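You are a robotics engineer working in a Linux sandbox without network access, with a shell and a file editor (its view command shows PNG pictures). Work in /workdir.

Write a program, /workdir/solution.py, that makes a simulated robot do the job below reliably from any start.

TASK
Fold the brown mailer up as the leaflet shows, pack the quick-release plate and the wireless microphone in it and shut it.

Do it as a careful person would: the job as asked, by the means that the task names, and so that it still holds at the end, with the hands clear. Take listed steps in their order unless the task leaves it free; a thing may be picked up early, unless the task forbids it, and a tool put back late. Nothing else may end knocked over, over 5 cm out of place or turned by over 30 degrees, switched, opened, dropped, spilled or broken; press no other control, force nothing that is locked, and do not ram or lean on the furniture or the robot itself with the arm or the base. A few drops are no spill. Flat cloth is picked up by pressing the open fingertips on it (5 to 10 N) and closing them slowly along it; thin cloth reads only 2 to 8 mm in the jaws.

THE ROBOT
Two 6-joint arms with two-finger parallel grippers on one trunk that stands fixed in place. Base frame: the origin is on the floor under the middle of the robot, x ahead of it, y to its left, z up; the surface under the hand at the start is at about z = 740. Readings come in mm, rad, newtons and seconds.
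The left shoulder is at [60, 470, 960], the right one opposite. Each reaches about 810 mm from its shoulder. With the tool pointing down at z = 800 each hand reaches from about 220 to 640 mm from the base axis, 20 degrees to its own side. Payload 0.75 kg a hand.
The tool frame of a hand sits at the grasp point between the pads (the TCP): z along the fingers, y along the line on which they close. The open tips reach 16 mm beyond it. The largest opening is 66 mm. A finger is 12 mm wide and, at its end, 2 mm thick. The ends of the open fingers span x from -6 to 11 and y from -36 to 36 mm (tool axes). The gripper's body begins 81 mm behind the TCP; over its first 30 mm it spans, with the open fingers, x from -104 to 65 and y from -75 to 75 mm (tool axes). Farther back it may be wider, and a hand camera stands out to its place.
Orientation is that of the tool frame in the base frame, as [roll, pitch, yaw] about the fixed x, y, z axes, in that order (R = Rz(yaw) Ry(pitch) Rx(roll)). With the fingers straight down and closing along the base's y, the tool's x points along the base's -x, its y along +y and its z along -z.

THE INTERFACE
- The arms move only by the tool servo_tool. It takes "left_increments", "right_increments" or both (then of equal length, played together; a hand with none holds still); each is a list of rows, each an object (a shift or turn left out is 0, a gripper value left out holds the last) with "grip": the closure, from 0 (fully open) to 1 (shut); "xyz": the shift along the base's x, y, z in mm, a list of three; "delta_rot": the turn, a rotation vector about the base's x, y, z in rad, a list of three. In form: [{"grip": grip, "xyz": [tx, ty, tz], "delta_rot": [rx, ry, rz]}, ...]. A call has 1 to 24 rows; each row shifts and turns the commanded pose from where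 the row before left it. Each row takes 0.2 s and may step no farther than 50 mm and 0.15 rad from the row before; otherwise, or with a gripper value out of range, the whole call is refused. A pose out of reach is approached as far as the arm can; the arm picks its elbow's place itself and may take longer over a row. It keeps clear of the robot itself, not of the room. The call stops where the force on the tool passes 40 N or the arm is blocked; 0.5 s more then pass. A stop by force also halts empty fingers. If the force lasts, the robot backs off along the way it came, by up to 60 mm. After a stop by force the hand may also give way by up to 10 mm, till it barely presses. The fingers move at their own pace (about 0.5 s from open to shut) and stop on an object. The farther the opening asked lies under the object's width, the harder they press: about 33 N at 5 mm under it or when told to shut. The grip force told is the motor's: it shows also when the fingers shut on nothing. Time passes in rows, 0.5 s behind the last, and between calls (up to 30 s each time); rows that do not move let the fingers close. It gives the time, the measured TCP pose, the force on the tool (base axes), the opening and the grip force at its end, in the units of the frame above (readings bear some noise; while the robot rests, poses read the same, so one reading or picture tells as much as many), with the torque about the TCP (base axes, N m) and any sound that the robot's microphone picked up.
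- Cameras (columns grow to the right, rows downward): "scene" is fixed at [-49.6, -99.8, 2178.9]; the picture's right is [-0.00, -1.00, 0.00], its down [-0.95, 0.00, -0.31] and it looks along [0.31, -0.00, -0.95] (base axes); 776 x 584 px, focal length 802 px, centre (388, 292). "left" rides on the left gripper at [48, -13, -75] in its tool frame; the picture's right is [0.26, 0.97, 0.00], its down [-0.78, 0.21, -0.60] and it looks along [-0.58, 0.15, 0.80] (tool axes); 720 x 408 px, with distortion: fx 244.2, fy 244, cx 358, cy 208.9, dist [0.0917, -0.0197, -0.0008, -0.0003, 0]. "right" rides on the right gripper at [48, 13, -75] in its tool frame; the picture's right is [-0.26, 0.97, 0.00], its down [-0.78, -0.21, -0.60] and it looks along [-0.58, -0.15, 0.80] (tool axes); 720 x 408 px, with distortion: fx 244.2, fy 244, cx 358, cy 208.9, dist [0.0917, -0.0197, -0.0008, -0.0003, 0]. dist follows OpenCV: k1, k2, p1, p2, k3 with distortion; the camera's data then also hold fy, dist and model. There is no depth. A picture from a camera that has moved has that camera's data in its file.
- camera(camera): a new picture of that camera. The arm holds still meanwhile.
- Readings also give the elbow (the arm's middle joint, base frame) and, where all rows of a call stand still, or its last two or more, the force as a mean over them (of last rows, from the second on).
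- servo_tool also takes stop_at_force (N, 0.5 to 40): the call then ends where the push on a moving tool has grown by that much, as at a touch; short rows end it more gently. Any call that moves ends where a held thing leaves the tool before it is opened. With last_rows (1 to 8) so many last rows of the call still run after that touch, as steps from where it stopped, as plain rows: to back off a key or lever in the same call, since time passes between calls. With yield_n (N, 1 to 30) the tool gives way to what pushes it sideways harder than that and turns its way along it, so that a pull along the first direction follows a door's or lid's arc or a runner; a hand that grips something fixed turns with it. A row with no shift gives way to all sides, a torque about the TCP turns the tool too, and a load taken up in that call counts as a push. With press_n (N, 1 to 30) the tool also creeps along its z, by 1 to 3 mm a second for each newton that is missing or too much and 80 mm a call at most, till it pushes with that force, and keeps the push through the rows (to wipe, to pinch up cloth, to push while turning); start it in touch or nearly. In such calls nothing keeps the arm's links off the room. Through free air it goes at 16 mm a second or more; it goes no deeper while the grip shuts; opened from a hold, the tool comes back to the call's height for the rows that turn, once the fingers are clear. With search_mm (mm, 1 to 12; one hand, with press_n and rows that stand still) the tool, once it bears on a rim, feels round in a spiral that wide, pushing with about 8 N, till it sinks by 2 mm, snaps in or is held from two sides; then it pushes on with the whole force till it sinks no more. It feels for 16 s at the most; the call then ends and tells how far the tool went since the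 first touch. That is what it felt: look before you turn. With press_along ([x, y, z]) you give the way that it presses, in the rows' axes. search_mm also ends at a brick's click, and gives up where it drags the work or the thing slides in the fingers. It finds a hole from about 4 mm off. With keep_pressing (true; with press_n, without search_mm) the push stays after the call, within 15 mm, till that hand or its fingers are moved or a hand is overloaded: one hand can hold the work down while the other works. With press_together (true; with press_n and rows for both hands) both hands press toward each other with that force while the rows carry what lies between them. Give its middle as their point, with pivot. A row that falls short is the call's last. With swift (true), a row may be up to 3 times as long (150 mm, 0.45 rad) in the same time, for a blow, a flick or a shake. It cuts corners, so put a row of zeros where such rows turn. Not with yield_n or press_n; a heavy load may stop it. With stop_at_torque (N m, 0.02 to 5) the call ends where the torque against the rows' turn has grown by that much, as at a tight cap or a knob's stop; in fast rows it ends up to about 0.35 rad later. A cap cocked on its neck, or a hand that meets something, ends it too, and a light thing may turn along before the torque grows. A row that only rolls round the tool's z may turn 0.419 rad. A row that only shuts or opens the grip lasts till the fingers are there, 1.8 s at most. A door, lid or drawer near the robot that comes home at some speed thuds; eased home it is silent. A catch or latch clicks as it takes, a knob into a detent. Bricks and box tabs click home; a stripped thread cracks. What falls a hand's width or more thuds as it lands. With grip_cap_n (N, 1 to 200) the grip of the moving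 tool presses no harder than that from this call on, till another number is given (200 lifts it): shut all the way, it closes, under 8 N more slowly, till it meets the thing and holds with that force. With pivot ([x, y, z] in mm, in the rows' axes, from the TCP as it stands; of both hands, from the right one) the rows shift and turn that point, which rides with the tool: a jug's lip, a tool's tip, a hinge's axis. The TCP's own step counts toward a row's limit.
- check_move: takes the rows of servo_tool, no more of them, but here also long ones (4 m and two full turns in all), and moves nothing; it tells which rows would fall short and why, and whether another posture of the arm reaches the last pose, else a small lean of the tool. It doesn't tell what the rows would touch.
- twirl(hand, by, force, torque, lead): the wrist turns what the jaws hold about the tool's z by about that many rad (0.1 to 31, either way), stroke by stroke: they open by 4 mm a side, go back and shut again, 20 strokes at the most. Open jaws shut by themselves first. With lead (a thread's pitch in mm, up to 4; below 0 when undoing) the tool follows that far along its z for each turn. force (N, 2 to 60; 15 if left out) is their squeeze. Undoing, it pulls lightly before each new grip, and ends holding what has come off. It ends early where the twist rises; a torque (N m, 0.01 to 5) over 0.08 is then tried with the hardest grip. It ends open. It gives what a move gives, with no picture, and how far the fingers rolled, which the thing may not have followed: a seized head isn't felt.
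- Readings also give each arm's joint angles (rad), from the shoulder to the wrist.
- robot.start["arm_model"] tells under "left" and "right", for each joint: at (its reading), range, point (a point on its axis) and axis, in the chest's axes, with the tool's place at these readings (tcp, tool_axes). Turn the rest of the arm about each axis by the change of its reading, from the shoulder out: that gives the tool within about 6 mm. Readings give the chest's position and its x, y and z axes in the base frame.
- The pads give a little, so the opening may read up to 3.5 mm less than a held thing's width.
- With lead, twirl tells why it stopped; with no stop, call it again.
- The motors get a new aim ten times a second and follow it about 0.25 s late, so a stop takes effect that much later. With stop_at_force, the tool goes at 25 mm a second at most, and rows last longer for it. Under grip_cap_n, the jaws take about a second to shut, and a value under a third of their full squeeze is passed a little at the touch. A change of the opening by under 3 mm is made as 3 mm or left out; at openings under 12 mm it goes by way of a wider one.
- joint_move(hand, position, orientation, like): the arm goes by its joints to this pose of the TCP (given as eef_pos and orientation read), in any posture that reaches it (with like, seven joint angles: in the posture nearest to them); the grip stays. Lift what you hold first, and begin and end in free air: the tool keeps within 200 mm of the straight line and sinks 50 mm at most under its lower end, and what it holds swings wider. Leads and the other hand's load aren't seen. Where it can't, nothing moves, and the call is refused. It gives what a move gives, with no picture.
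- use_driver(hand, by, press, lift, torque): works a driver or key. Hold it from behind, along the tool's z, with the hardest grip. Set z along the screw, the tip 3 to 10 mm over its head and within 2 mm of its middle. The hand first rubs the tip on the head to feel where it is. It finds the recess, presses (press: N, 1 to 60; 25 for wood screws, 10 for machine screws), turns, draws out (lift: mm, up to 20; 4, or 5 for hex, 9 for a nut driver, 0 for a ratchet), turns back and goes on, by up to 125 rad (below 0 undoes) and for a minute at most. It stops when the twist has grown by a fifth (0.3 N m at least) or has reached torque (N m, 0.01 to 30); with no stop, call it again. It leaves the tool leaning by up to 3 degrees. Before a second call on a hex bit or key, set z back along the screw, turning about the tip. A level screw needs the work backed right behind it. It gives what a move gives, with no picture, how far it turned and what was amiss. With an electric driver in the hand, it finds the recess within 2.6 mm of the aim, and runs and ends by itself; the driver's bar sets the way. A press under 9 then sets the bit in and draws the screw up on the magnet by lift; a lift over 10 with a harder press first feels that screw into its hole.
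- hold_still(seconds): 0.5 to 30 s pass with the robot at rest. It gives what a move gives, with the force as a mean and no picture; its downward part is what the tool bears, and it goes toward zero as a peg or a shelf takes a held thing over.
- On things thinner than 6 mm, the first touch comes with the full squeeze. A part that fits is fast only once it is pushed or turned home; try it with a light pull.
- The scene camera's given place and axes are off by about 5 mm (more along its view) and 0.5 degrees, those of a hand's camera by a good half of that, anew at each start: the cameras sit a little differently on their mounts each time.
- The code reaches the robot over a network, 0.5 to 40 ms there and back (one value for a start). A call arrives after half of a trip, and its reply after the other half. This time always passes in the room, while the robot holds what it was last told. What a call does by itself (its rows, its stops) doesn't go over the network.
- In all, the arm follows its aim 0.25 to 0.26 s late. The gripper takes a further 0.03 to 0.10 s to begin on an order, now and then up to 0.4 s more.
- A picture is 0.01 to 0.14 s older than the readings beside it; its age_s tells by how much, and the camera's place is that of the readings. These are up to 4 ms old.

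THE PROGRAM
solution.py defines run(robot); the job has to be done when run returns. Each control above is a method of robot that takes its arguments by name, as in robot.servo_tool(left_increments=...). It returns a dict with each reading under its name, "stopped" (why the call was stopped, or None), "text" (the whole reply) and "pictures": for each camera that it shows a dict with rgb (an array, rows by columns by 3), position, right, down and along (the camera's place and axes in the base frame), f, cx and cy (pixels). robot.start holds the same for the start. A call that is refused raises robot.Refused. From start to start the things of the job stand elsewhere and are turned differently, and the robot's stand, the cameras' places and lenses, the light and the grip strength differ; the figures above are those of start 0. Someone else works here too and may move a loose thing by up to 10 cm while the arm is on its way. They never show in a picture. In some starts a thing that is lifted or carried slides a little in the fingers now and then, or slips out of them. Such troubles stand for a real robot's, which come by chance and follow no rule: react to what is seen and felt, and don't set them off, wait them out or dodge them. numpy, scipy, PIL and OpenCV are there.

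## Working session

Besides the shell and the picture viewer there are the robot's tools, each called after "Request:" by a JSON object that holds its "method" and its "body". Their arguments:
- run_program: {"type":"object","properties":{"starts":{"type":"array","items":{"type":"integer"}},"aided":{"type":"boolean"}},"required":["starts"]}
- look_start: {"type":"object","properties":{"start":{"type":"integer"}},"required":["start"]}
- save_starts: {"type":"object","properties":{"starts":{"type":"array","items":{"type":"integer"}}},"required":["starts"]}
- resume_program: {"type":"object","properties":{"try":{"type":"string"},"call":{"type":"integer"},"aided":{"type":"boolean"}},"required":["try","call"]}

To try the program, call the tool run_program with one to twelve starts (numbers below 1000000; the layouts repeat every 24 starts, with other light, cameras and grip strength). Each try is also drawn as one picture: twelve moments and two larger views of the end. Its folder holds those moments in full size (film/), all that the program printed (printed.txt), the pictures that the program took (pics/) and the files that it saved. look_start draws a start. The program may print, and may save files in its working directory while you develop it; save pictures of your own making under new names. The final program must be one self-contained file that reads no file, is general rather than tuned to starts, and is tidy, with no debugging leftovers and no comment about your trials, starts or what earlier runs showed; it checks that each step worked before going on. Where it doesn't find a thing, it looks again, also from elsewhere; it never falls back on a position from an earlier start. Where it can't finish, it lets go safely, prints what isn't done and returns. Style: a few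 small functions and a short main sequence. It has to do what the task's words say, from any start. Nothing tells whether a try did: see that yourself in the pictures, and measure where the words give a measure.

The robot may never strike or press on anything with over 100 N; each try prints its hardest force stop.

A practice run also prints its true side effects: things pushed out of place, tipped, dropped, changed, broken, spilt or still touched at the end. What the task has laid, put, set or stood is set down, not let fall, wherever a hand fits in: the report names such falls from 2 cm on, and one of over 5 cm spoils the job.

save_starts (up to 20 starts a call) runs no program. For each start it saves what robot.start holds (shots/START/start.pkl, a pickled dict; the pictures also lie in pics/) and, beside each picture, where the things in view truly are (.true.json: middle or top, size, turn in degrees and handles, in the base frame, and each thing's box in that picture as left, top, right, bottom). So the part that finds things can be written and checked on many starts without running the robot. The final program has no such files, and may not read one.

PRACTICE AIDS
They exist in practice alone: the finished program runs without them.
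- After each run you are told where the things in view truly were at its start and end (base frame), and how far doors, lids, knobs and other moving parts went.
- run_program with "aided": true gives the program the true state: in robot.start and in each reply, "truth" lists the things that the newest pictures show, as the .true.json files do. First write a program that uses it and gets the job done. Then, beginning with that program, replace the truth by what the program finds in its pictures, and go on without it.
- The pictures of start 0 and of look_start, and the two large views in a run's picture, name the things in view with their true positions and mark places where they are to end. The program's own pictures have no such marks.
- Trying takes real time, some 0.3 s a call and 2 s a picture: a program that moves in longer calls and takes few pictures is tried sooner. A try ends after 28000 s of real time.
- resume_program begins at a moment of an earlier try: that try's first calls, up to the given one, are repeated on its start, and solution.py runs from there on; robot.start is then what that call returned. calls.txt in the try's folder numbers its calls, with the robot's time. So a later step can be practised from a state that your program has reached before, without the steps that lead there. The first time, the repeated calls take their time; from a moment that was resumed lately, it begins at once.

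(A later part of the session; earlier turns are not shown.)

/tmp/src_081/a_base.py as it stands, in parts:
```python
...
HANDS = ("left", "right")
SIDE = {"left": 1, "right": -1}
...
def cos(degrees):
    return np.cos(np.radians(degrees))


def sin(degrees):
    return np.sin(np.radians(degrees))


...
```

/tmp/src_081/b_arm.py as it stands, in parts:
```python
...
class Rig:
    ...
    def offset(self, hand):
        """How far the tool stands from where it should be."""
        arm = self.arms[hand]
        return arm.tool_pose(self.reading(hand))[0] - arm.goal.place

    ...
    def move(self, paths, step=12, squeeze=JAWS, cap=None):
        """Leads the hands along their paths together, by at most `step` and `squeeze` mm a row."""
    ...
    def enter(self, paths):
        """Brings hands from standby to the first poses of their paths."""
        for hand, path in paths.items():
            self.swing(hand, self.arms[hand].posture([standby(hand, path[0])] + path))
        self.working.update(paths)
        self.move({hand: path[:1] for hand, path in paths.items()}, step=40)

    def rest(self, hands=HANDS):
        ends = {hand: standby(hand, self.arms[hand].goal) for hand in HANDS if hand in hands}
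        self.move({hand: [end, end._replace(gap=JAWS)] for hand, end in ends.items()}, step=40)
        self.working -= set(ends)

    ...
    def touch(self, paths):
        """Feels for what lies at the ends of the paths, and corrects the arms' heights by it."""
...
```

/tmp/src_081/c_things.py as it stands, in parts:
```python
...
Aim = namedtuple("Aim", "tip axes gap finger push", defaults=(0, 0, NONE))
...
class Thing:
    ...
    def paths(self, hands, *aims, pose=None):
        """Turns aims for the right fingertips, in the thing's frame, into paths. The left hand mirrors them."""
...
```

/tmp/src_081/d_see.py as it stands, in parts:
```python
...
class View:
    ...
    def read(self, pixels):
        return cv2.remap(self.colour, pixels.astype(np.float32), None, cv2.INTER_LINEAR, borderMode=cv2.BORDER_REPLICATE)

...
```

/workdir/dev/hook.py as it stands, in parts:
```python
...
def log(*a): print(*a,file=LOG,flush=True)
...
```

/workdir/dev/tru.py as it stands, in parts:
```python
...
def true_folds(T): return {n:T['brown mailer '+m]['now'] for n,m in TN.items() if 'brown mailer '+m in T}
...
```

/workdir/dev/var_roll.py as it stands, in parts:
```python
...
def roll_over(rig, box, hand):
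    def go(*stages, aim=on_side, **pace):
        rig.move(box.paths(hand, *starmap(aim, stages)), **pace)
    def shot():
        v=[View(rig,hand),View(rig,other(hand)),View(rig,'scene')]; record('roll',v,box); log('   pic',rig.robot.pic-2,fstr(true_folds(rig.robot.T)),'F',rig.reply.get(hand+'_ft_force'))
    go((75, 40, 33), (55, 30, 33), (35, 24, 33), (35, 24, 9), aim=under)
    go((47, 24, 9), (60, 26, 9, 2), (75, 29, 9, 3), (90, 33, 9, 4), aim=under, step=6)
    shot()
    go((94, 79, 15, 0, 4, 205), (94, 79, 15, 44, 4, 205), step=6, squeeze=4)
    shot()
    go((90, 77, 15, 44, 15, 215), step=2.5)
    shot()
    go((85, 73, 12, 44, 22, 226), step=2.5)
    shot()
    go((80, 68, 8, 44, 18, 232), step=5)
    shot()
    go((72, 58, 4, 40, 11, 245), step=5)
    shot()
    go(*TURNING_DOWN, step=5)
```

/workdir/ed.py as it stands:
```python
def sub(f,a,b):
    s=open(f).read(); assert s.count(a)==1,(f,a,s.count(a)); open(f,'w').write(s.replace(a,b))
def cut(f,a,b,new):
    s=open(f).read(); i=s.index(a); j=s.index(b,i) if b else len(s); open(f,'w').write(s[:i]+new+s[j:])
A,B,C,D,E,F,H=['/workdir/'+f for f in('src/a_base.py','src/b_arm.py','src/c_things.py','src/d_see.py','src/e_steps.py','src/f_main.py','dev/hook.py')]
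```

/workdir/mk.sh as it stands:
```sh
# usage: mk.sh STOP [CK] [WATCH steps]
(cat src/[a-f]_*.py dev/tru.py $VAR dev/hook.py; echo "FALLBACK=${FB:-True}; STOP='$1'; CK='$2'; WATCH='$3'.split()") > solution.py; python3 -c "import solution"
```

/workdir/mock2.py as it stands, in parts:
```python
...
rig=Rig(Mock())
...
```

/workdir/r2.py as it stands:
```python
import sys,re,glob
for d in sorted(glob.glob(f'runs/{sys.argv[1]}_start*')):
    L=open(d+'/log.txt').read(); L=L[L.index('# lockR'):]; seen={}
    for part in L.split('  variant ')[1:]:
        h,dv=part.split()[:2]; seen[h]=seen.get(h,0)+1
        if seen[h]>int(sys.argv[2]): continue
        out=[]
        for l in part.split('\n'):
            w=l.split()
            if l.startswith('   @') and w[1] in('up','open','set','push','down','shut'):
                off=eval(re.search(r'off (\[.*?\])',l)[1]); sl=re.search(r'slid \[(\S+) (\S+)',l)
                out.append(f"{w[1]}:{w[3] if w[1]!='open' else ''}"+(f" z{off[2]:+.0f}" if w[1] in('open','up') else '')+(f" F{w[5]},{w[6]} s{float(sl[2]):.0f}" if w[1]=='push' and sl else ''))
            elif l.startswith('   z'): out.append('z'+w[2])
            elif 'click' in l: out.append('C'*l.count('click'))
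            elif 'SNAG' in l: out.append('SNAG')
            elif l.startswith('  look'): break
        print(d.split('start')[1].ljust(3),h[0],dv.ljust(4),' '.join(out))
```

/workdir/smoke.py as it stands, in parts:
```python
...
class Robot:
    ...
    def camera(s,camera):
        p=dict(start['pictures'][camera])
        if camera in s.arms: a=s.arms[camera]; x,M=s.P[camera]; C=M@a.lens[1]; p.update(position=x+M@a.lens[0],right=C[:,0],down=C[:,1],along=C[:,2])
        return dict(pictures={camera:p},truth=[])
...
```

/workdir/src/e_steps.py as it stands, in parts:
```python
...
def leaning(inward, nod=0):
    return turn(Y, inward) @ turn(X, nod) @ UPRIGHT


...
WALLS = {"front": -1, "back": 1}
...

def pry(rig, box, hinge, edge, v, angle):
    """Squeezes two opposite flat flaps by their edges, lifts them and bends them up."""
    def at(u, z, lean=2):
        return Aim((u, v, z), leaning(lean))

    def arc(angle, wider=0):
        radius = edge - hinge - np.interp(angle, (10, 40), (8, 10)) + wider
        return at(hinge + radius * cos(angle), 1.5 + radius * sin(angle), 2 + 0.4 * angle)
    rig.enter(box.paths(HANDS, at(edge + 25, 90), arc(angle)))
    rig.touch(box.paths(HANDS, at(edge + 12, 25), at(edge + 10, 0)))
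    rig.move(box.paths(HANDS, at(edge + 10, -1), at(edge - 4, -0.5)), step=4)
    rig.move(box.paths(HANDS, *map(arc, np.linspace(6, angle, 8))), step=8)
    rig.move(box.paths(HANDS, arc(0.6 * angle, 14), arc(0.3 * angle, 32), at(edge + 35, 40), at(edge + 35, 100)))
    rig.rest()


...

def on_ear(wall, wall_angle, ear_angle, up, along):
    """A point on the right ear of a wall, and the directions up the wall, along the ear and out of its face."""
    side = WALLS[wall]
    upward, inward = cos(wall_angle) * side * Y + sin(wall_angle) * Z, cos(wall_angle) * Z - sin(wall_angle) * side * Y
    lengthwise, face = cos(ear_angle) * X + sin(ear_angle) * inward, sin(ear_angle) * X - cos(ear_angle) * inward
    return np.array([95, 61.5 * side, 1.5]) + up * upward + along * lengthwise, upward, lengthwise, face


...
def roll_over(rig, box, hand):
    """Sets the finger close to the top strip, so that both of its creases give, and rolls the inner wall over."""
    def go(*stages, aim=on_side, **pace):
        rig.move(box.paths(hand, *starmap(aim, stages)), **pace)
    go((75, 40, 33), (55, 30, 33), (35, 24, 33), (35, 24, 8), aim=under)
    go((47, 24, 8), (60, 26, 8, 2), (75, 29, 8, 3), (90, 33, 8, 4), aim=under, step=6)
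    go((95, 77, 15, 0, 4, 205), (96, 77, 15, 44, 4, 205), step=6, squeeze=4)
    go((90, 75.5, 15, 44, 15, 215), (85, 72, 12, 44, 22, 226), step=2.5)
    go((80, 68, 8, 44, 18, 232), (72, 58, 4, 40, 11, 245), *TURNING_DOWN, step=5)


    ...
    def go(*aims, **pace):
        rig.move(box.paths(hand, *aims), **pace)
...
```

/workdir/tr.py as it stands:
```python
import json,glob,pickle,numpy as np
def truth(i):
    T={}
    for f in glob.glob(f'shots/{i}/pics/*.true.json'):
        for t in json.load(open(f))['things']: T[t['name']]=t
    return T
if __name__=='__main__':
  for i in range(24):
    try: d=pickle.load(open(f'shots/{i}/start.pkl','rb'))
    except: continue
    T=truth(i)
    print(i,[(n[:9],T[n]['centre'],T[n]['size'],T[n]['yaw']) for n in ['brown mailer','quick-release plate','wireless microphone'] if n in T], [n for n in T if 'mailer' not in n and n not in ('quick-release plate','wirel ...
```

```bash
cd /workdir; for s in 135 195 186 154 91 184 194 196 197 198 199 200; do echo == $s; awk '/^# inner/{f=1} /^# lockR/{f=0} f' runs/084_start$s/log.txt | cut -c1-190 | head -24; done
```

```text
== 135
# inner call 378 t 593.5
  pry variant 60 0
   touch 0.4(-0.0) -0.6(-0.6)
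    . 384 pry_inner_walls l[2,8,0] r[1,-6,0] 
    . 385 pry_inner_walls l[2,11,-6] r[0,-11,-7] 
    . 386 pry_inner_walls l[2,11,-4] r[0,-11,-6] 
    . 387 pry_inner_walls l[2,13,-5] r[0,-13,-6] 
   % 21 l -0/7/7 [2.3, 12.7, -5.4] r -0/6/7 [0.2, -12.5, -6.5] slid [-0.8 0.4 0.1]
    . 391 pry_inner_walls l[4,14,-5] r[0,-15,-7] 
   % 29 l -0/10/11 [3.8, 13.9, -5.1] r -0/9/10 [0.4, -14.5, -6.9] slid [0.0 0.4 0.1]
    . 395 pry_inner_walls l[4,14,-2] r[1,-16,-4] 
   % 37 l -0/13/16 [4.3, 14.1, -2.0] r -0/12/14 [1.4, -15.8, -4.5] slid [1.0 0.4 0.1]
    . 399 pry_inner_walls l[5,13,2] r[3,-16,-2] 
   % 45 l -0/12/28 [5.4, 13.0, 1.8] r -0/13/21 [2.7, -15.8, -1.8] slid [2.0 0.7 0.1]
    . 403 pry_inner_walls l[6,11,5] r[4,-12,3] 
   % 52 l -0/8/43 [6.0, 10.5, 4.6] r -0/7/41 [3.8, -12.0, 2.8] slid [3.0 1.1 0.1]
    . 407 pry_inner_walls l[6,4,7] r[5,-4,6] 
   % 60 l -0/11/57 [5.6, 3.6, 6.9] r -0/10/50 [4.7, -4.4, 6.3] slid [3.6 3.1 0.3]
    . 411 pry_inner_walls l[0,-2,0] r[0,2,-2] 
  look 0.47 at (397 4 -90.9)  err [0.5 -0.7 -0.2] F66 T0(5) lfe86 lbe84 lo1(4) lt1 li25(18) rfe87 rbe84 rw1 rt1 ri22
== 195
# inner call 380 t 566.3
  pry variant 60 3
   touch -2.4(-0.5) 0.8(-0.0)
    . 386 pry_inner_walls l[2,6,0] r[2,-7,1] 
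    . 387 pry_inner_walls l[2,10,-5] r[1,-11,-3] 
    . 388 pry_inner_walls l[3,11,-5] r[2,-10,-4] 
    . 389 pry_inner_walls l[4,11,-4] r[2,-12,-4] 
   % 21 l -0/9/9 [3.6, 11.4, -3.6] r -0/6/6 [2.3, -11.8, -4.1] slid [0.5 0.5 -0.2]
    . 393 pry_inner_walls l[4,12,-3] r[2,-13,-4] 
   % 29 l -0/12/13 [3.8, 12.2, -3.0] r -0/9/10 [2.2, -13.2, -3.7] slid [1.1 0.8 -0.2]
    . 397 pry_inner_walls l[4,12,0] r[4,-14,-2] 
   % 37 l -0/14/20 [4.0, 12.2, 0.1] r -0/12/14 [3.6, -14.0, -2.2] slid [1.5 1.2 -0.0]
    . 401 pry_inner_walls l[5,11,3] r[5,-13,1] 
   % 45 l -0/12/32 [4.8, 11.1, 3.1] r -0/13/21 [4.9, -13.4, 0.8] slid [2.7 2.0 0.1]
    . 405 pry_inner_walls l[5,7,6] r[6,-10,6] 
   % 52 l -0/9/47 [5.2, 7.0, 5.8] r -0/9/39 [5.6, -9.6, 6.0] slid [2.8 2.2 0.1]
    . 409 pry_inner_walls l[4,4,6] r[6,-4,8] 
   % 60 l 0/11/56 [4.3, 4.1, 5.8] r -0/10/49 [5.8, -4.1, 8.1] slid [3.0 3.8 0.2]
    . 413 pry_inner_walls l[1,0,-1] r[0,0,0] 
  look 0.51 at (406 -3 -90.5)  err [0.5 0.7 -0.1] F65 lfe86 lbe84 lw1 lt1 li25 rfe87 rbe83 rt1 ri21
== 186
# inner call 338 t 533.2
  pry variant 48 0
   touch -1.4(+0.1) -0.0(-0.3)
    . 344 pry_inner_walls l[1,7,0] r[2,-8,1] 
    . 345 pry_inner_walls l[7,10,6] r[4,-14,1] 
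   % 48 l -0/7/41 [6.5, 10.4, 5.7] r -0/12/29 [4.3, -13.9, 0.6] slid [3.5 1.3 -0.2]
    . 349 pry_inner_walls l[0,0,-1] r[-1,1,-1] 
  look 0.56 at (391 5 -91.5)  err [0.4 0.3 0.0] F66 lfe87 lbe84 lo1 lt1 li17(12) rfe87 rbe83 rw1 rt1 ri11
== 154
# inner call 376 t 605.2
  pry variant 48 0
   touch 0.2(-0.2) 0.5(-0.5)
    . 382 pry_inner_walls l[1,7,0] r[1,-7,0] 
    . 383 pry_inner_walls l[6,13,3] r[5,-14,0] 
   % 48 l -0/9/36 [5.8, 12.8, 3.1] r -0/10/31 [4.6, -13.5, 0.3] slid [3.9 0.9 0.0]
    . 387 pry_inner_walls l[0,-1,-1] r[0,0,-2] 
  look 0.59 at (397 0 -91.3)  err [0.7 0.0 -0.1] F66 lfe87 lbe83 lw1 lt1 li15 rfe88 rbe84 rt1 ri12
== 91
# inner call 413 t 640.3
  pry variant 48 0
   touch -0.6(-0.2) 0.1(-0.1)
    . 419 pry_inner_walls l[0,6,1] r[-1,-8,1] 
    . 420 pry_inner_walls l[4,13,2] r[5,-13,2] 
   % 48 l -0/11/32 [3.9, 12.6, 1.5] r -0/10/32 [5.0, -13.4, 2.1] slid [4.4 0.1 0.5]
    . 424 pry_inner_walls l[-1,-2,0] r[0,1,-2] 
  look 0.14 0.13 at (433 4 -88.8) tilt60 err [69.0 -10.0 0.1] F66 B59(52) L0(4) lfe86 lbe83(78) lo1 lt1 li13(17) rfe86 rbe84 ro1 rt1 ri13
FAIL inner the mailer is not to be seen
F66 B59 lfe86 lbe83 lo1 lt1 li13 rfe86 rbe84 ro1 rt1 ri13
== 184
# inner call 339 t 524.8
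  pry variant 48 3
   touch -2.5(+0.2) -1.8(-0.2)
    . 345 pry_inner_walls l[1,8,0] r[1,-7,0] 
    . 346 pry_inner_walls l[4,7,7] r[6,-13,2] 
   % 48 l -0/9/45 [4.3, 6.8, 6.6] r -0/13/25 [5.7, -12.9, 2.1] slid [4.2 2.9 0.1]
    . 350 pry_inner_walls l[0,-1,0] r[1,1,1] 
  look 0.54 at (395 1 -88.8)  err [0.5 0.5 0.1] F65 lfe86 lbe83 lo1 lt1 li19 rfe88 rbe82 rw1 rt1 ri8(15)
== 194
# inner call 321 t 506.8
  pry variant 48 -3
   touch -2.4(+0.1) -1.8(-0.1)
    . 327 pry_inner_walls l[0,7,0] r[1,-6,1] 
    . 328 pry_inner_walls l[6,11,2] r[6,-7,8] 
   % 48 l -0/13/25 [6.2, 10.7, 2.1] r -0/9/46 [6.1, -7.3, 8.0] slid [4.7 -4.3 -0.2]
    . 332 pry_inner_walls l[0,-2,-1] r[0,0,-1] 
  look 0.53 at (396 -0 -89.2)  err [1.5 0.2 -0.1] F66 lfe86 lbe83 lt1 li8(12) rfe85 rbe83 rt1 ri20
== 196
# inner call 320 t 500.9
  pry variant 42 0
   touch -1.5(-0.3) 0.9(-0.3)
    . 326 pry_inner_walls l[0,6,1] r[0,-5,1] 
    . 327 pry_inner_walls l[4,13,1] r[4,-12,1] 
   % 42 l -0/14/22 [4.1, 12.7, 0.7] r -0/14/22 [3.7, -12.1, 0.6] slid [2.6 0.0 -0.1]
    . 331 pry_inner_walls l[0,-1,1] r[-1,2,0] 
  look 0.13 0.11 at (425 1 -90.5) tilt59 err [-57.3 -49.5 0.5] F66 B59(55) lfe87(91) lbe84 lw0(5) lt1 li7(-2) rfe87 rbe83 rw0(4) ro0(6) rt1 ri7(75)
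FAIL inner the mailer is not to be seen
F66 B59 lfe87 lbe84 lt1 li7 rfe87 rbe83 rt1 ri7
== 197
# inner call 340 t 525.4
  pry variant 42 0
   touch -1.7(-0.1) 0.7(+0.1)
    . 346 pry_inner_walls l[1,6,0] r[1,-8,0] 
    . 347 pry_inner_walls l[5,15,1] r[4,-14,-2] 
   % 42 l -0/13/23 [5.2, 14.5, 0.6] r -0/13/19 [3.8, -14.0, -2.3] slid [3.3 1.2 -0.0]
    . 351 pry_inner_walls l[0,0,-1] r[-1,1,-1] 
  look 0.13 0.15 at (415 -1 -91.9) tilt51 err [-23.1 5.0 -0.1] F65 B58(51) L0(9) lfe86(82) lbe83(74) lw0(-4) li7(67) rfe86(91) rbe83(89) rw1 ro-0(4) ri5(12)
FAIL inner the mailer is not to be seen
F65 B58 lfe86 lbe83 li7 rfe86 rbe83 rw1 ri5
== 198
# inner call 377 t 597.6
  pry variant 48 -3
   touch -1.4(-0.1) -0.2(-0.2)
    . 383 pry_inner_walls l[2,8,1] r[0,-6,0] 
    . 384 pry_inner_walls l[5,13,2] r[4,-9,4] 
   % 48 l -0/12/26 [5.4, 13.5, 2.2] r -0/9/42 [4.0, -9.5, 4.2] slid [3.9 -1.4 0.0]
    . 388 pry_inner_walls l[1,-1,1] r[0,1,-1] 
  look 0.54 at (396 -2 -90.4)  err [0.5 -0.1 -0.0] F65 B59 lfe86 lbe83 lt1 li9 rfe86 rbe84 ro1 rt1 ri17(13)
== 199
# inner call 320 t 503.4
  pry variant 48 0
   touch -1.6(-0.2) -0.7(-0.3)
    . 326 pry_inner_walls l[0,5,1] r[2,-8,1] 
    . 327 pry_inner_walls l[5,11,3] r[6,-12,3] 
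   % 48 l -0/9/36 [4.5, 11.2, 3.2] r -0/11/34 [5.5, -12.3, 2.8] slid [4.0 -0.8 -0.2]
    . 331 pry_inner_walls l[0,-1,0] r[-1,0,-1] 
  look 0.54 at (393 2 -89.2)  err [0.7 0.6 -0.1] F66 T-0(-4) lfe87 lbe82 lt1 li14 rfe86 rbe84 rt1 ri13(9)
== 200
# inner call 395 t 608.6
  pry variant 52 3
   touch -0.1(+0.2) 0.7(-0.2)
    . 401 pry_inner_walls l[0,5,1] r[1,-7,1] 
    . 402 pry_inner_walls l[5,8,6] r[4,-11,2] 
   % 52 l -0/9/48 [5.2, 7.7, 6.0] r -0/11/31 [4.2, -11.2, 2.4] slid [4.0 3.6 -0.2]
    . 406 pry_inner_walls l[0,0,-2] r[2,1,1] 
  look 0.59 at (397 -2 -92.1)  err [0.8 -0.1 0.0] F65 B59 lfe86 lbe83 lw1 lo1 lt1 li21 rfe87 rbe82 rt1 ri12
```

```bash
cd /workdir && sed -i 's/L=L\[L.index(.# lockR.):\]/L=L[L.index("# lockR"):] if "# lockR" in L else ""/' r2.py && python3 r2.py 084 1; for s in 186 184 198 135; do echo == $s; awk '/^# lockR/{f=1} f' runs/084_start$s/log.txt | grep -E "raise|SNAG|look|^#|!" | cut -c1-170 | head -20; done
```

```text
135 r 0    up:90/5/26 z-0 set:90/12/37 push:90/47/47 F?,87 s1 down:90/98/57 CC
135 l 0    up:90/5/30 z-2 set:90/8/44 push:90/34/64 F88,88 s0 down:88/46/108
154 r 0    up:90/6/24 z-2 set:90/12/32 push:90/53/42 F?,87 s2 down:89/95/60 CC
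154 l 0    up:90/6/25 z-1 set:90/11/33 push:90/54/41 F87,88 s-0 down:90/99/54 CC
184 r 0    up:90/2/22 z-2 set:90/9/28 push:90/57/41 F87,90 s4 down:89/98/58 CC
184 l 0    up:90/3/22 z-3 set:90/9/29 push:90/52/42 F88,90 s-0 down:89/98/56 CC
186 r 0    up:90/1/20 z-1 set:90/5/22 push:90/55/38 F?,88 s5 down:90/91/68 CC
186 l 0    up:90/6/22 z-2 set:90/11/29 push:90/56/38 F87,88 s-1 down:89/98/56 CC
194 r 4    up:89/1/21 z-3 set:90/4/25 push:90/44/41 F?,89 s2 down:89/98/57 CC
194 l 4    up:90/1/22 z-2 set:90/5/28 push:90/42/46 F88,89 s-1 down:89/98/52 CC
195 r 0    up:90/3/22 z-3 set:90/7/31 push:90/52/43 F?,91 s0 down:89/98/57 CC
195 l 0    up:90/4/28 z-2 set:90/9/38 push:90/47/55 F88,90 s-1 down:89/94/62 CC
198 r -4   up:90/8/22 z-2 set:90/5/24 push:90/65/39 F?,90 s7 down:89/98/61 CC
198 l -4   up:0/-1/27 z-2 set:0/-1/27 push:0/-1/27 F88,90 s1 down:0/-1/27 SNAG
199 r 8    up:88/4/21 z-1 set:90/6/25 push:90/33/45 F88,88 s3 down:89/98/51 CC
199 l 8    up:90/2/21 z-2 set:90/6/29 push:90/33/47 F88,89 s0 down:90/99/51 CC
200 r 4    up:89/1/22 z-1 set:90/5/27 push:90/44/43 F?,88 s2 down:89/96/59 CC
200 l 4    up:90/2/23 z-3 set:90/7/32 push:90/42/45 F88,89 s-1 down:89/98/54 CC
== 186
# lockR call 361 t 562.2
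    . 367 raise_side r[1,-10,-3] 
   ! 368 stopped in row 5 (left hand): the force on the tool passed its limit a 
    . 368 raise_side r[0,0,0] 
  SNAG roll_first_side stopped in row 5 (left hand): the force on the tool passed its limit at 40 N (the readings
  look 0.26 0.45 0.47 0.58 at (395 22 -91.2)  err [1.2 0.3 -0.1] F66 lfe87 lbe84 lo1 lt1 li17 rfe87 rbe83 rw1 rt1 ri11
    . 389 raise_side r[1,-9,-4] 
    . 391 raise_side r[-1,2,-1] 
   @ raised r 93/9/36 F 66 58 e 98 96 off [-1.1, 1.8, -1.2] slid [1.4 2.5 0.7] [-6.2, -8.3, 6.5]
   ! 414  click, click
  look 0.47 at (397 27 -90.9)  err [-0.0 1.8 -0.4] F87 B88 L-1 lfe87 lbe85(88) lo1 lt1 li17 rfe90 rw1 ro90 rt80 ri100
# lockL call 430 t 686.1
    . 438 raise_side l[-1,2,-3] 
    . 440 raise_side l[0,0,-5] 
   @ raised l 90/15/40 F 87 ? e 90 90 off [-0.5, 0.3, -4.7] slid [1.3 -1.7 0.1] [-10.6, 10.6, 4.6]
   ! 457  click, click
  look 0.51 at (398 25 -92.0)  err [0.4 1.7 -0.2] F89 B89 lfe90 lbe90 lo90 lt80 li99 rfe90 rw1 ro90 rt80 ri100
== 184
# lockR call 362 t 553.8
    . 368 raise_side r[0,-10,-5] 
   ! 369 stopped in row 4 (left hand): the force on the tool passed its limit a 
    . 369 raise_side r[0,0,0] 
  SNAG roll_first_side stopped in row 4 (left hand): the force on the tool passed its limit at 40 N (the readings
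  look 0.23 0.46 0.46 0.51 at (398 14 -88.3)  err [1.0 0.7 -0.1] F65 lfe86 lbe83 lt1 li19 rfe87 rbe82 rw1 rt1 ri9(17)
    . 390 raise_side r[0,-9,-5] 
   ! 391 stopped in row 6 (left hand): the force on the tool passed its limit a 
    . 391 raise_side r[0,0,0] 
  SNAG roll_first_side stopped in row 6 (left hand): the force on the tool passed its limit at 40 N (the readings
  look 0.22 0.50 0.46 0.57 at (402 33 -88.2)  err [1.0 -0.4 0.1] F65 lfe86 lbe83 lo1 lt1 li19 rfe87 rbe82 rw1 rt1 ri9(15)
    . 412 raise_side r[0,-8,-6] 
   ! 413 stopped in row 6 (left hand): the force on the tool passed its limit a 
    . 413 raise_side r[0,0,0] 
  SNAG roll_first_side stopped in row 6 (left hand): the force on the tool passed its limit at 40 N (the readings
  look 0.22 0.49 0.48 0.52 at (404 53 -88.5)  err [1.0 -0.6 0.0] F65 B59 lfe86 lbe83 lt1 li19(27) rfe87 rbe82 rw1 rt1 ri10(18)
    . 434 raise_side r[-1,-8,-5] 
    . 436 raise_side r[-3,2,-2] 
   @ raised r 92/9/40 F 65 59 e 95 94 off [-3.0, 2.2, -2.1] slid [0.6 2.9 0.6] [-6.3, -8.8, 5.8]
   ! 459  click, click
== 198
# lockR call 400 t 626.9
    . 406 raise_side r[0,-5,-2] 
    . 408 raise_side r[-1,1,-2] 
   @ raised r 92/9/38 F 65 59 e 95 95 off [-1.5, 1.0, -1.9] slid [0.0 0.1 -0.0] [-7.1, -7.1, 5.9]
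   ! 433  click, click
  look 0.46 at (396 3 -90.5)  err [-0.1 0.6 -0.1] F88 B90 L-1 lfe87 lbe84 lo1 li9 rfe90 ro90 rt80 ri100(89)
# lockL call 450 t 723.9
    . 458 raise_side l[2,10,-2] 
    . 460 raise_side l[-4,-2,-5] 
   @ raised l 0/?/? F 88 90 e 86 84 off [-4.3, -2.1, -4.7] slid [1.2 -2.4 0.4] [-7.8, 7.3, 3.9]
  SNAG roll_second_side the side has not rolled over
  look 0.38 0.39 0.43 0.44 at (397 2 -90.4)  err [0.6 0.9 -0.2] F88 B90 L-1 lfe87 lbe84 lt-1 li27 rfe90 ro90 rt80 ri99(88)
    . 502 raise_side l[-1,1,-2] 
    . 504 raise_side l[-3,0,-4] 
   @ raised l 62/12/82 F 88 ? e 87 88 off [-2.7, -0.4, -4.1] slid [-1.2 -0.1 0.6] [-5.5, 8.5, 3.9]
  SNAG roll_second_side the side has not rolled over
  look 0.41 0.40 0.47 0.48 at (396 3 -90.3)  err [-0.1 0.9 -0.2] F88 B90 L-1 lfe87 lbe81 lo20 lt-1 li33 rfe90 ro90 rt80 ri99(88)
    . 546 raise_side l[-1,1,-2] 
    . 548 raise_side l[-2,0,-4] 
   @ raised l 78/7/68 F 88 ? e 88 88 off [-1.9, -0.4, -3.8] slid [0.0 1.0 0.2] [-7.4, 7.9, 4.1]
== 135
# lockR call 423 t 628.2
    . 429 raise_side r[-1,1,-2] 
    . 431 raise_side r[-1,0,-1] 
   @ raised r 92/9/40 F 66 57 e 95 95 off [-1.0, 0.4, -0.9] slid [-0.3 0.4 0.2] [-5.7, -7.7, 5.7]
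   ! 454  click, click
  look 0.48 at (398 5 -91.0)  err [0.1 0.5 -0.3] F87 B88 L-1 lfe87 lbe84 lt1 li25 rfe90 rw1 ro90 rt80 ri99(92)
# lockL call 470 t 710.5
    . 478 raise_side l[0,0,0] 
    . 480 raise_side l[-2,-2,-1] 
   @ raised l 85/11/54 F 87 ? e 89 89 off [-1.6, -2.3, -1.2] slid [0.1 -1.0 0.5] [-5.4, 5.9, 5.8]
  look 0.43 0.47 0.40 0.40 at (401 2 -91.1)  err [0.1 0.7 -0.1] F88 B88 L-1 lfe86 lbe85 lo49 lt33(42) li70(63) rfe90 rw1 ro90 rt82 ri98(87)
  look 0.43 0.48 0.41 0.42 at (405 5 -91.1)  err [0.9 0.8 -0.1] F88 B88 lfe85 lbe86 lo49 lt34(42) li71(65) rfe90 rw1 ro90 rt82 ri97(87)
  look 0.45 0.50 0.44 0.43 at (409 11 -91.2)  err [0.7 0.5 -0.2] F88 B89 lfe86 lbe86 lo49 lt34(42) li72(66) rfe90 rw1 ro90 rt83 ri96(87)
  look 0.45 0.51 0.43 0.45 at (412 17 -90.9)  err [0.3 0.1 -0.3] F89 B89 lfe86 lbe86 lo49 lt34(42) li72(64) rfe90 rw1 ro90 rt84(80) ri95(87)
  look 0.43 0.51 0.43 0.44 at (415 22 -91.0)  err [0.7 -0.6 -0.4] F89 B89 lfe86 lbe86 lo49 lt34(42) li72(65) rfe90 rw1 ro90 rt85(80) ri95(87)
  look 0.45 0.53 0.46 0.46 at (418 28 -90.5)  err [0.9 -0.2 -0.3] F89 B89 lfe86 lbe86 lo50 lt34(42) li73(65) rfe90 rw1 ro90 rt85(80) ri94(87)
```

```bash
cd /workdir
for d in runs/084_start* runs/083_start*; do python3 - $d <<'EOF'
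import sys,re
L=open(sys.argv[1]+'/log.txt').read().split('\n'); out=[]
for i,l in enumerate(L):
    if l.startswith('   touch') and ' pry ' in L[i+1] and i+4<len(L):
        m=re.findall(r'[lr][fb]e-?\d+',L[i+4])
        if not any(int(x[3:])>70 for x in m): out.append(' '.join(L[i+2].split()[3:5])+' '+' '.join(x for x in m if int(x[3:])>5))
print(sys.argv[1][5:],' | '.join(out))
EOF
done
```

```text
084_start135 l[5,4,8] r[7,-8,4] lbe28 rbe16 | l[3,5,6] r[3,-9,2] lfe29 rfe20
084_start154 l[6,10,5] r[5,-8,5] lbe21 rbe22 | l[5,8,5] r[4,-9,4] lfe24 rfe22
084_start184 l[6,5,7] r[6,-8,6] lbe26 rbe20 | l[5,6,5] r[5,-3,6] lfe22 rfe27
084_start186 l[4,4,8] r[3,-5,-1] lbe31 rbe14 | l[4,5,6] r[5,-3,7] lfe23 rfe27
084_start194 l[7,7,8] r[5,-4,7] lbe21 rbe24 | l[5,5,6] r[4,-5,5] lfe26 rfe22
084_start195 l[4,6,7] r[6,-5,7] lbe23 rbe23 | l[5,5,6] r[5,-3,7] lfe22 rfe28
084_start196 l[6,5,6] r[5,-5,7] lbe23 rbe23 | l[4,4,6] r[5,-3,6] lfe25 rfe24
084_start197 l[6,5,7] r[5,-7,6] lbe25 rbe20 | l[6,7,6] r[5,-7,4] lfe27 rfe21
084_start198 l[5,6,6] r[5,-7,6] lbe23 rbe23 | l[4,5,6] r[4,-6,5] lfe26 rfe22
084_start199 l[6,5,7] r[6,-6,7] lbe25 rbe23 | l[5,4,6] r[4,-5,6] lfe26 rfe24
084_start200 l[5,6,6] r[4,-6,6] lbe22 rbe23 | l[4,7,5] r[3,-7,5] lfe22 rfe22
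084_start91 l[6,6,7] r[5,-7,5] lbe26 rbe21 | l[4,4,7] r[5,-6,4] lfe27 rfe21
083_start135 l[5,5,8] r[7,-8,3] lbe30 rbe16 | l[4,5,7] r[3,-8,1] lfe30 rfe18
083_start154 l[7,7,6] r[6,-8,7] lbe23 rbe21 | l[5,7,5] r[5,-9,3] lfe28 rfe21
083_start184 l[5,5,7] r[5,-7,6] lbe24 rbe22 | l[4,5,5] r[4,-5,6] lfe22 rfe26
083_start186 l[5,5,8] r[6,-9,3] lbe28 rbe17 | l[5,4,7] r[4,-8,2] lfe29 rfe19
083_start194 l[6,7,8] r[6,-6,7] lbe21 rbe23 | l[4,5,6] r[5,-4,7] lfe23 rfe27
083_start195 l[5,7,6] r[5,-5,7] lbe21 rbe24 | l[6,4,5] r[5,-3,7] lfe21 rfe29
083_start196 l[6,7,7] r[5,-7,6] lbe21 rbe22 | l[4,4,6] r[4,-5,6] lfe25 rfe22
083_start197 l[6,6,7] r[6,-7,7] lbe25 rbe20 | l[5,7,6] r[4,-6,5] lfe24 rfe24
083_start198 l[5,5,7] r[5,-6,6] lbe24 rbe23 | l[5,4,7] r[3,-7,3] lfe28 rfe20
083_start199 l[6,4,7] r[5,-5,7] lbe25 rbe23 | l[6,7,5] r[5,-5,6] lfe22 rfe27
083_start200 l[4,7,5] r[4,-6,6] lbe21 rbe23 | l[6,6,5] r[4,-5,6] lfe21 rfe25
083_start91 l[7,8,7] r[7,-5,7] lbe20 rbe25 | l[5,4,6] r[5,-6,5] lfe27 rfe22
```

View /workdir/runs/084_start196/film.png

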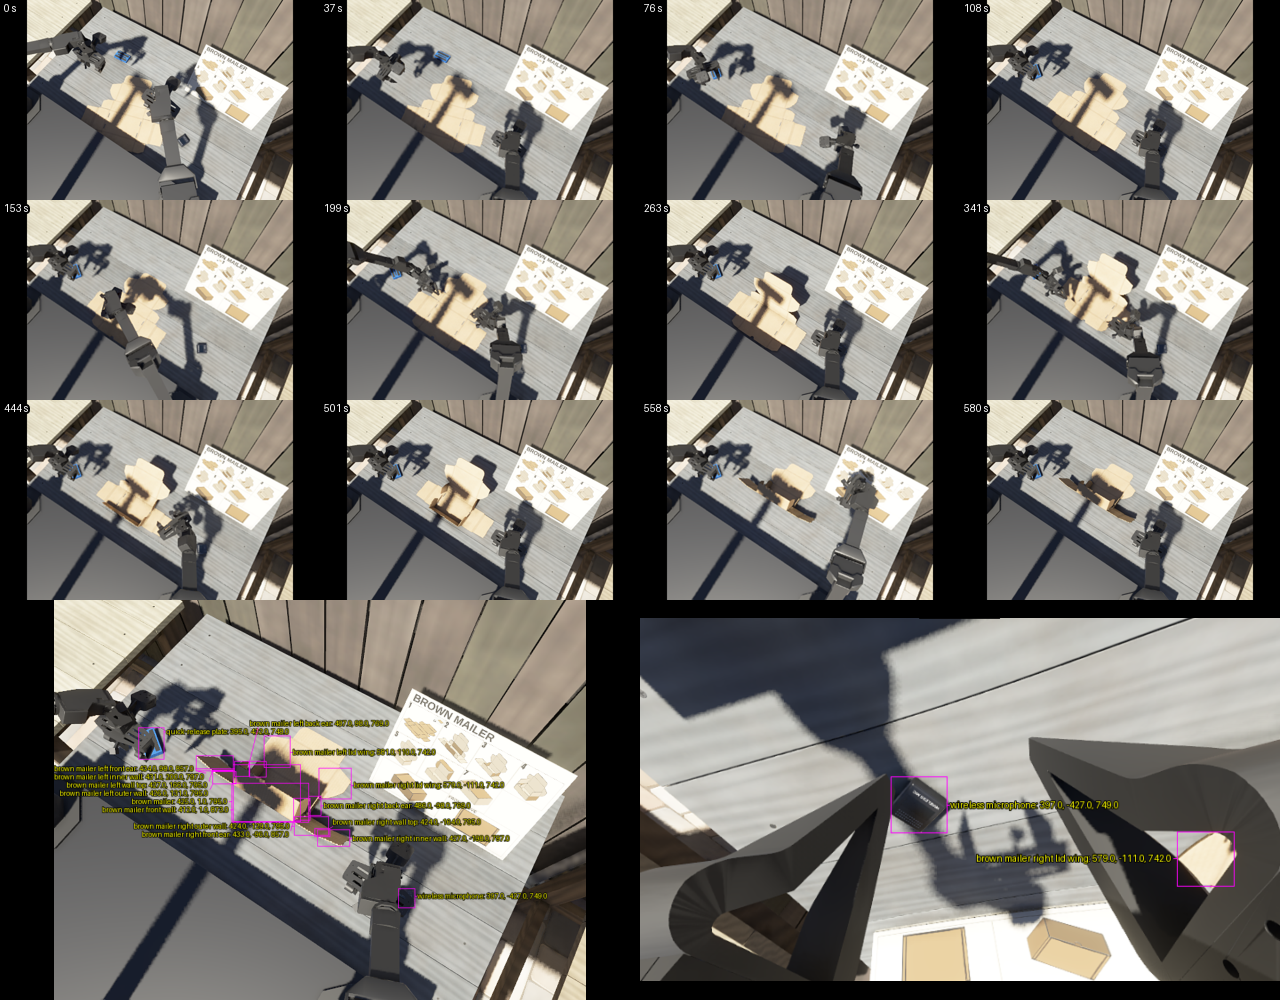

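```bash
cd /workdir && export OMP_NUM_THREADS=1 OPENBLAS_NUM_THREADS=1 && python3 - <<'EOF'
from ed import *
cut(E,"def pry(rig","def on_ear(",'''def pry(rig, box, hinge, edge, v, height):
    """Squeezes two opposite flat flaps by their edges and bends them up, keeping the fingertips level, to a height."""
    def at(u, z, lean=2):
        return Aim((u, v, z), leaning(lean))

    def arc(angle, wider=0, higher=0):
        radius = edge - hinge - np.interp(angle, (10, 40), (8, 10)) + wider
        return at(hinge + radius * cos(angle), 1.5 + radius * sin(angle) + higher, 2 + 0.4 * angle)
    rig.enter(box.paths(HANDS, at(edge + 25, 90), arc(60)))
    rig.touch(box.paths(HANDS, at(edge + 12, 25), at(edge + 10, 0)))
    rig.move(box.paths(HANDS, at(edge + 10, -1), at(edge - 4, -0.5)), step=4)
    rig.move(box.paths(HANDS, *map(arc, np.linspace(6, 32, 5))), step=8)
    trim = 0
    for angle in range(38, 61, 2):
        aims = {hand: arc(angle, higher=trim * SIDE[hand]) for hand in HANDS}
        rig.move({hand: box.paths(hand, aim)[hand] for hand, aim in aims.items()})
        left, right = (aim.tip[2] + rig.offset(hand)[2] for hand, aim in aims.items())
        if left + right > 2 * height:
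            break
        trim += 0.3 * (right - left)
    rig.move(box.paths(HANDS, arc(34, 2), arc(15, 10), at(edge + 24, 15), at(edge + 35, 100)), step=8)
    rig.rest()


def pry_ears(rig, box, wall):
    pry(rig, box, 95, 151.5, 88 * WALLS[wall], 42)


def pry_inner_walls(rig, box):
    pry(rig, box, 168, 228, 0, 44.5)


''')
sub(E,"""(35, 24, 8), aim=under)
    go((47, 24, 8), (60, 26, 8, 2), (75, 29, 8, 3), (90, 33, 8, 4), aim=under, step=6)
    go((95, 77, 15, 0, 4, 205), (96, 77, 15, 44, 4, 205), step=6, squeeze=4)
    go((90, 75.5, 15, 44, 15, 215), (85, 72, 12, 44, 22, 226), step=2.5)
""","""(35, 24, 9), aim=under)
    go((47, 24, 9), (60, 26, 9, 2), (75, 29, 9, 3), (90, 33, 9, 4), aim=under, step=6)
    go((95, 78, 15, 0, 4, 205), (96, 78, 15, 44, 4, 205), step=6, squeeze=4)
    go((90, 76, 15, 44, 15, 215), (85, 72, 12, 44, 22, 226), step=2.5)
""")
EOF
cat > dev/var.py <<'EOF'
_free_floor=free_floor
def peek(rig,box,hand,tag):
    rig.robot.camera(camera=hand); rig.robot.camera(camera='scene'); F=true_folds(rig.robot.T)
    log('   @',tag,hand[0],'/'.join('%.0f'%F[hand+' '+n] if hand+' '+n in F else '?' for n in('outer','top','inner')))
_roll_over=roll_over
def roll_over(rig,box,hand):
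    _roll_over(rig,box,hand); peek(rig,box,hand,'down')
EOF
VAR=dev/var.py FB=False sh mk.sh "" && python3 smoke.py 0 1 2>&1 | tail -3; python3 mock2.py 13 2>&1 | tail -25
```

```text
   ! 547  click, click
END call 552 t 415
calls 415
survey leafr(14.b0@[ 618. -286.  969.])=31
parkR leafr(14.a1@[ 493. -320.  754.])=8
back lowl=6 lowr=6 leafr(14.dummy@[ 519. -238.  825.])=22
front lowl=6 lowr=6 leafr(14.rail@[ 471. -230.  777.])=33 l:lid(rail)=-4 l:left wing(dummy)=-20 r:lid(rail)=-4 r:right wing(dummy)=-20 hands(r.rail/rail)=40
earsR leafr(14.rail@[ 537. -259.  808.])=-1 hands(l.a1/a0)=33 r:right wing(rail)=0
earsL hands(r.b1/b0)=33 l:left wing(rail)=0
lockR liml(J2)=39 limr(J5)=40 leafr(14.b0@[ 618. -286.  969.])=31
lockL hands(l.rail/rail)=30
packR leafr(14.b0@[ 618. -286.  969.])=31
wings leafr(14.rail@[ 536. -229.  862.])=30 hands(r.rail/rail)=32
lower leafr(14.rail@[ 551. -231.  872.])=24
shut liml(J2)=10
time 776 calls 447 pics 159
```

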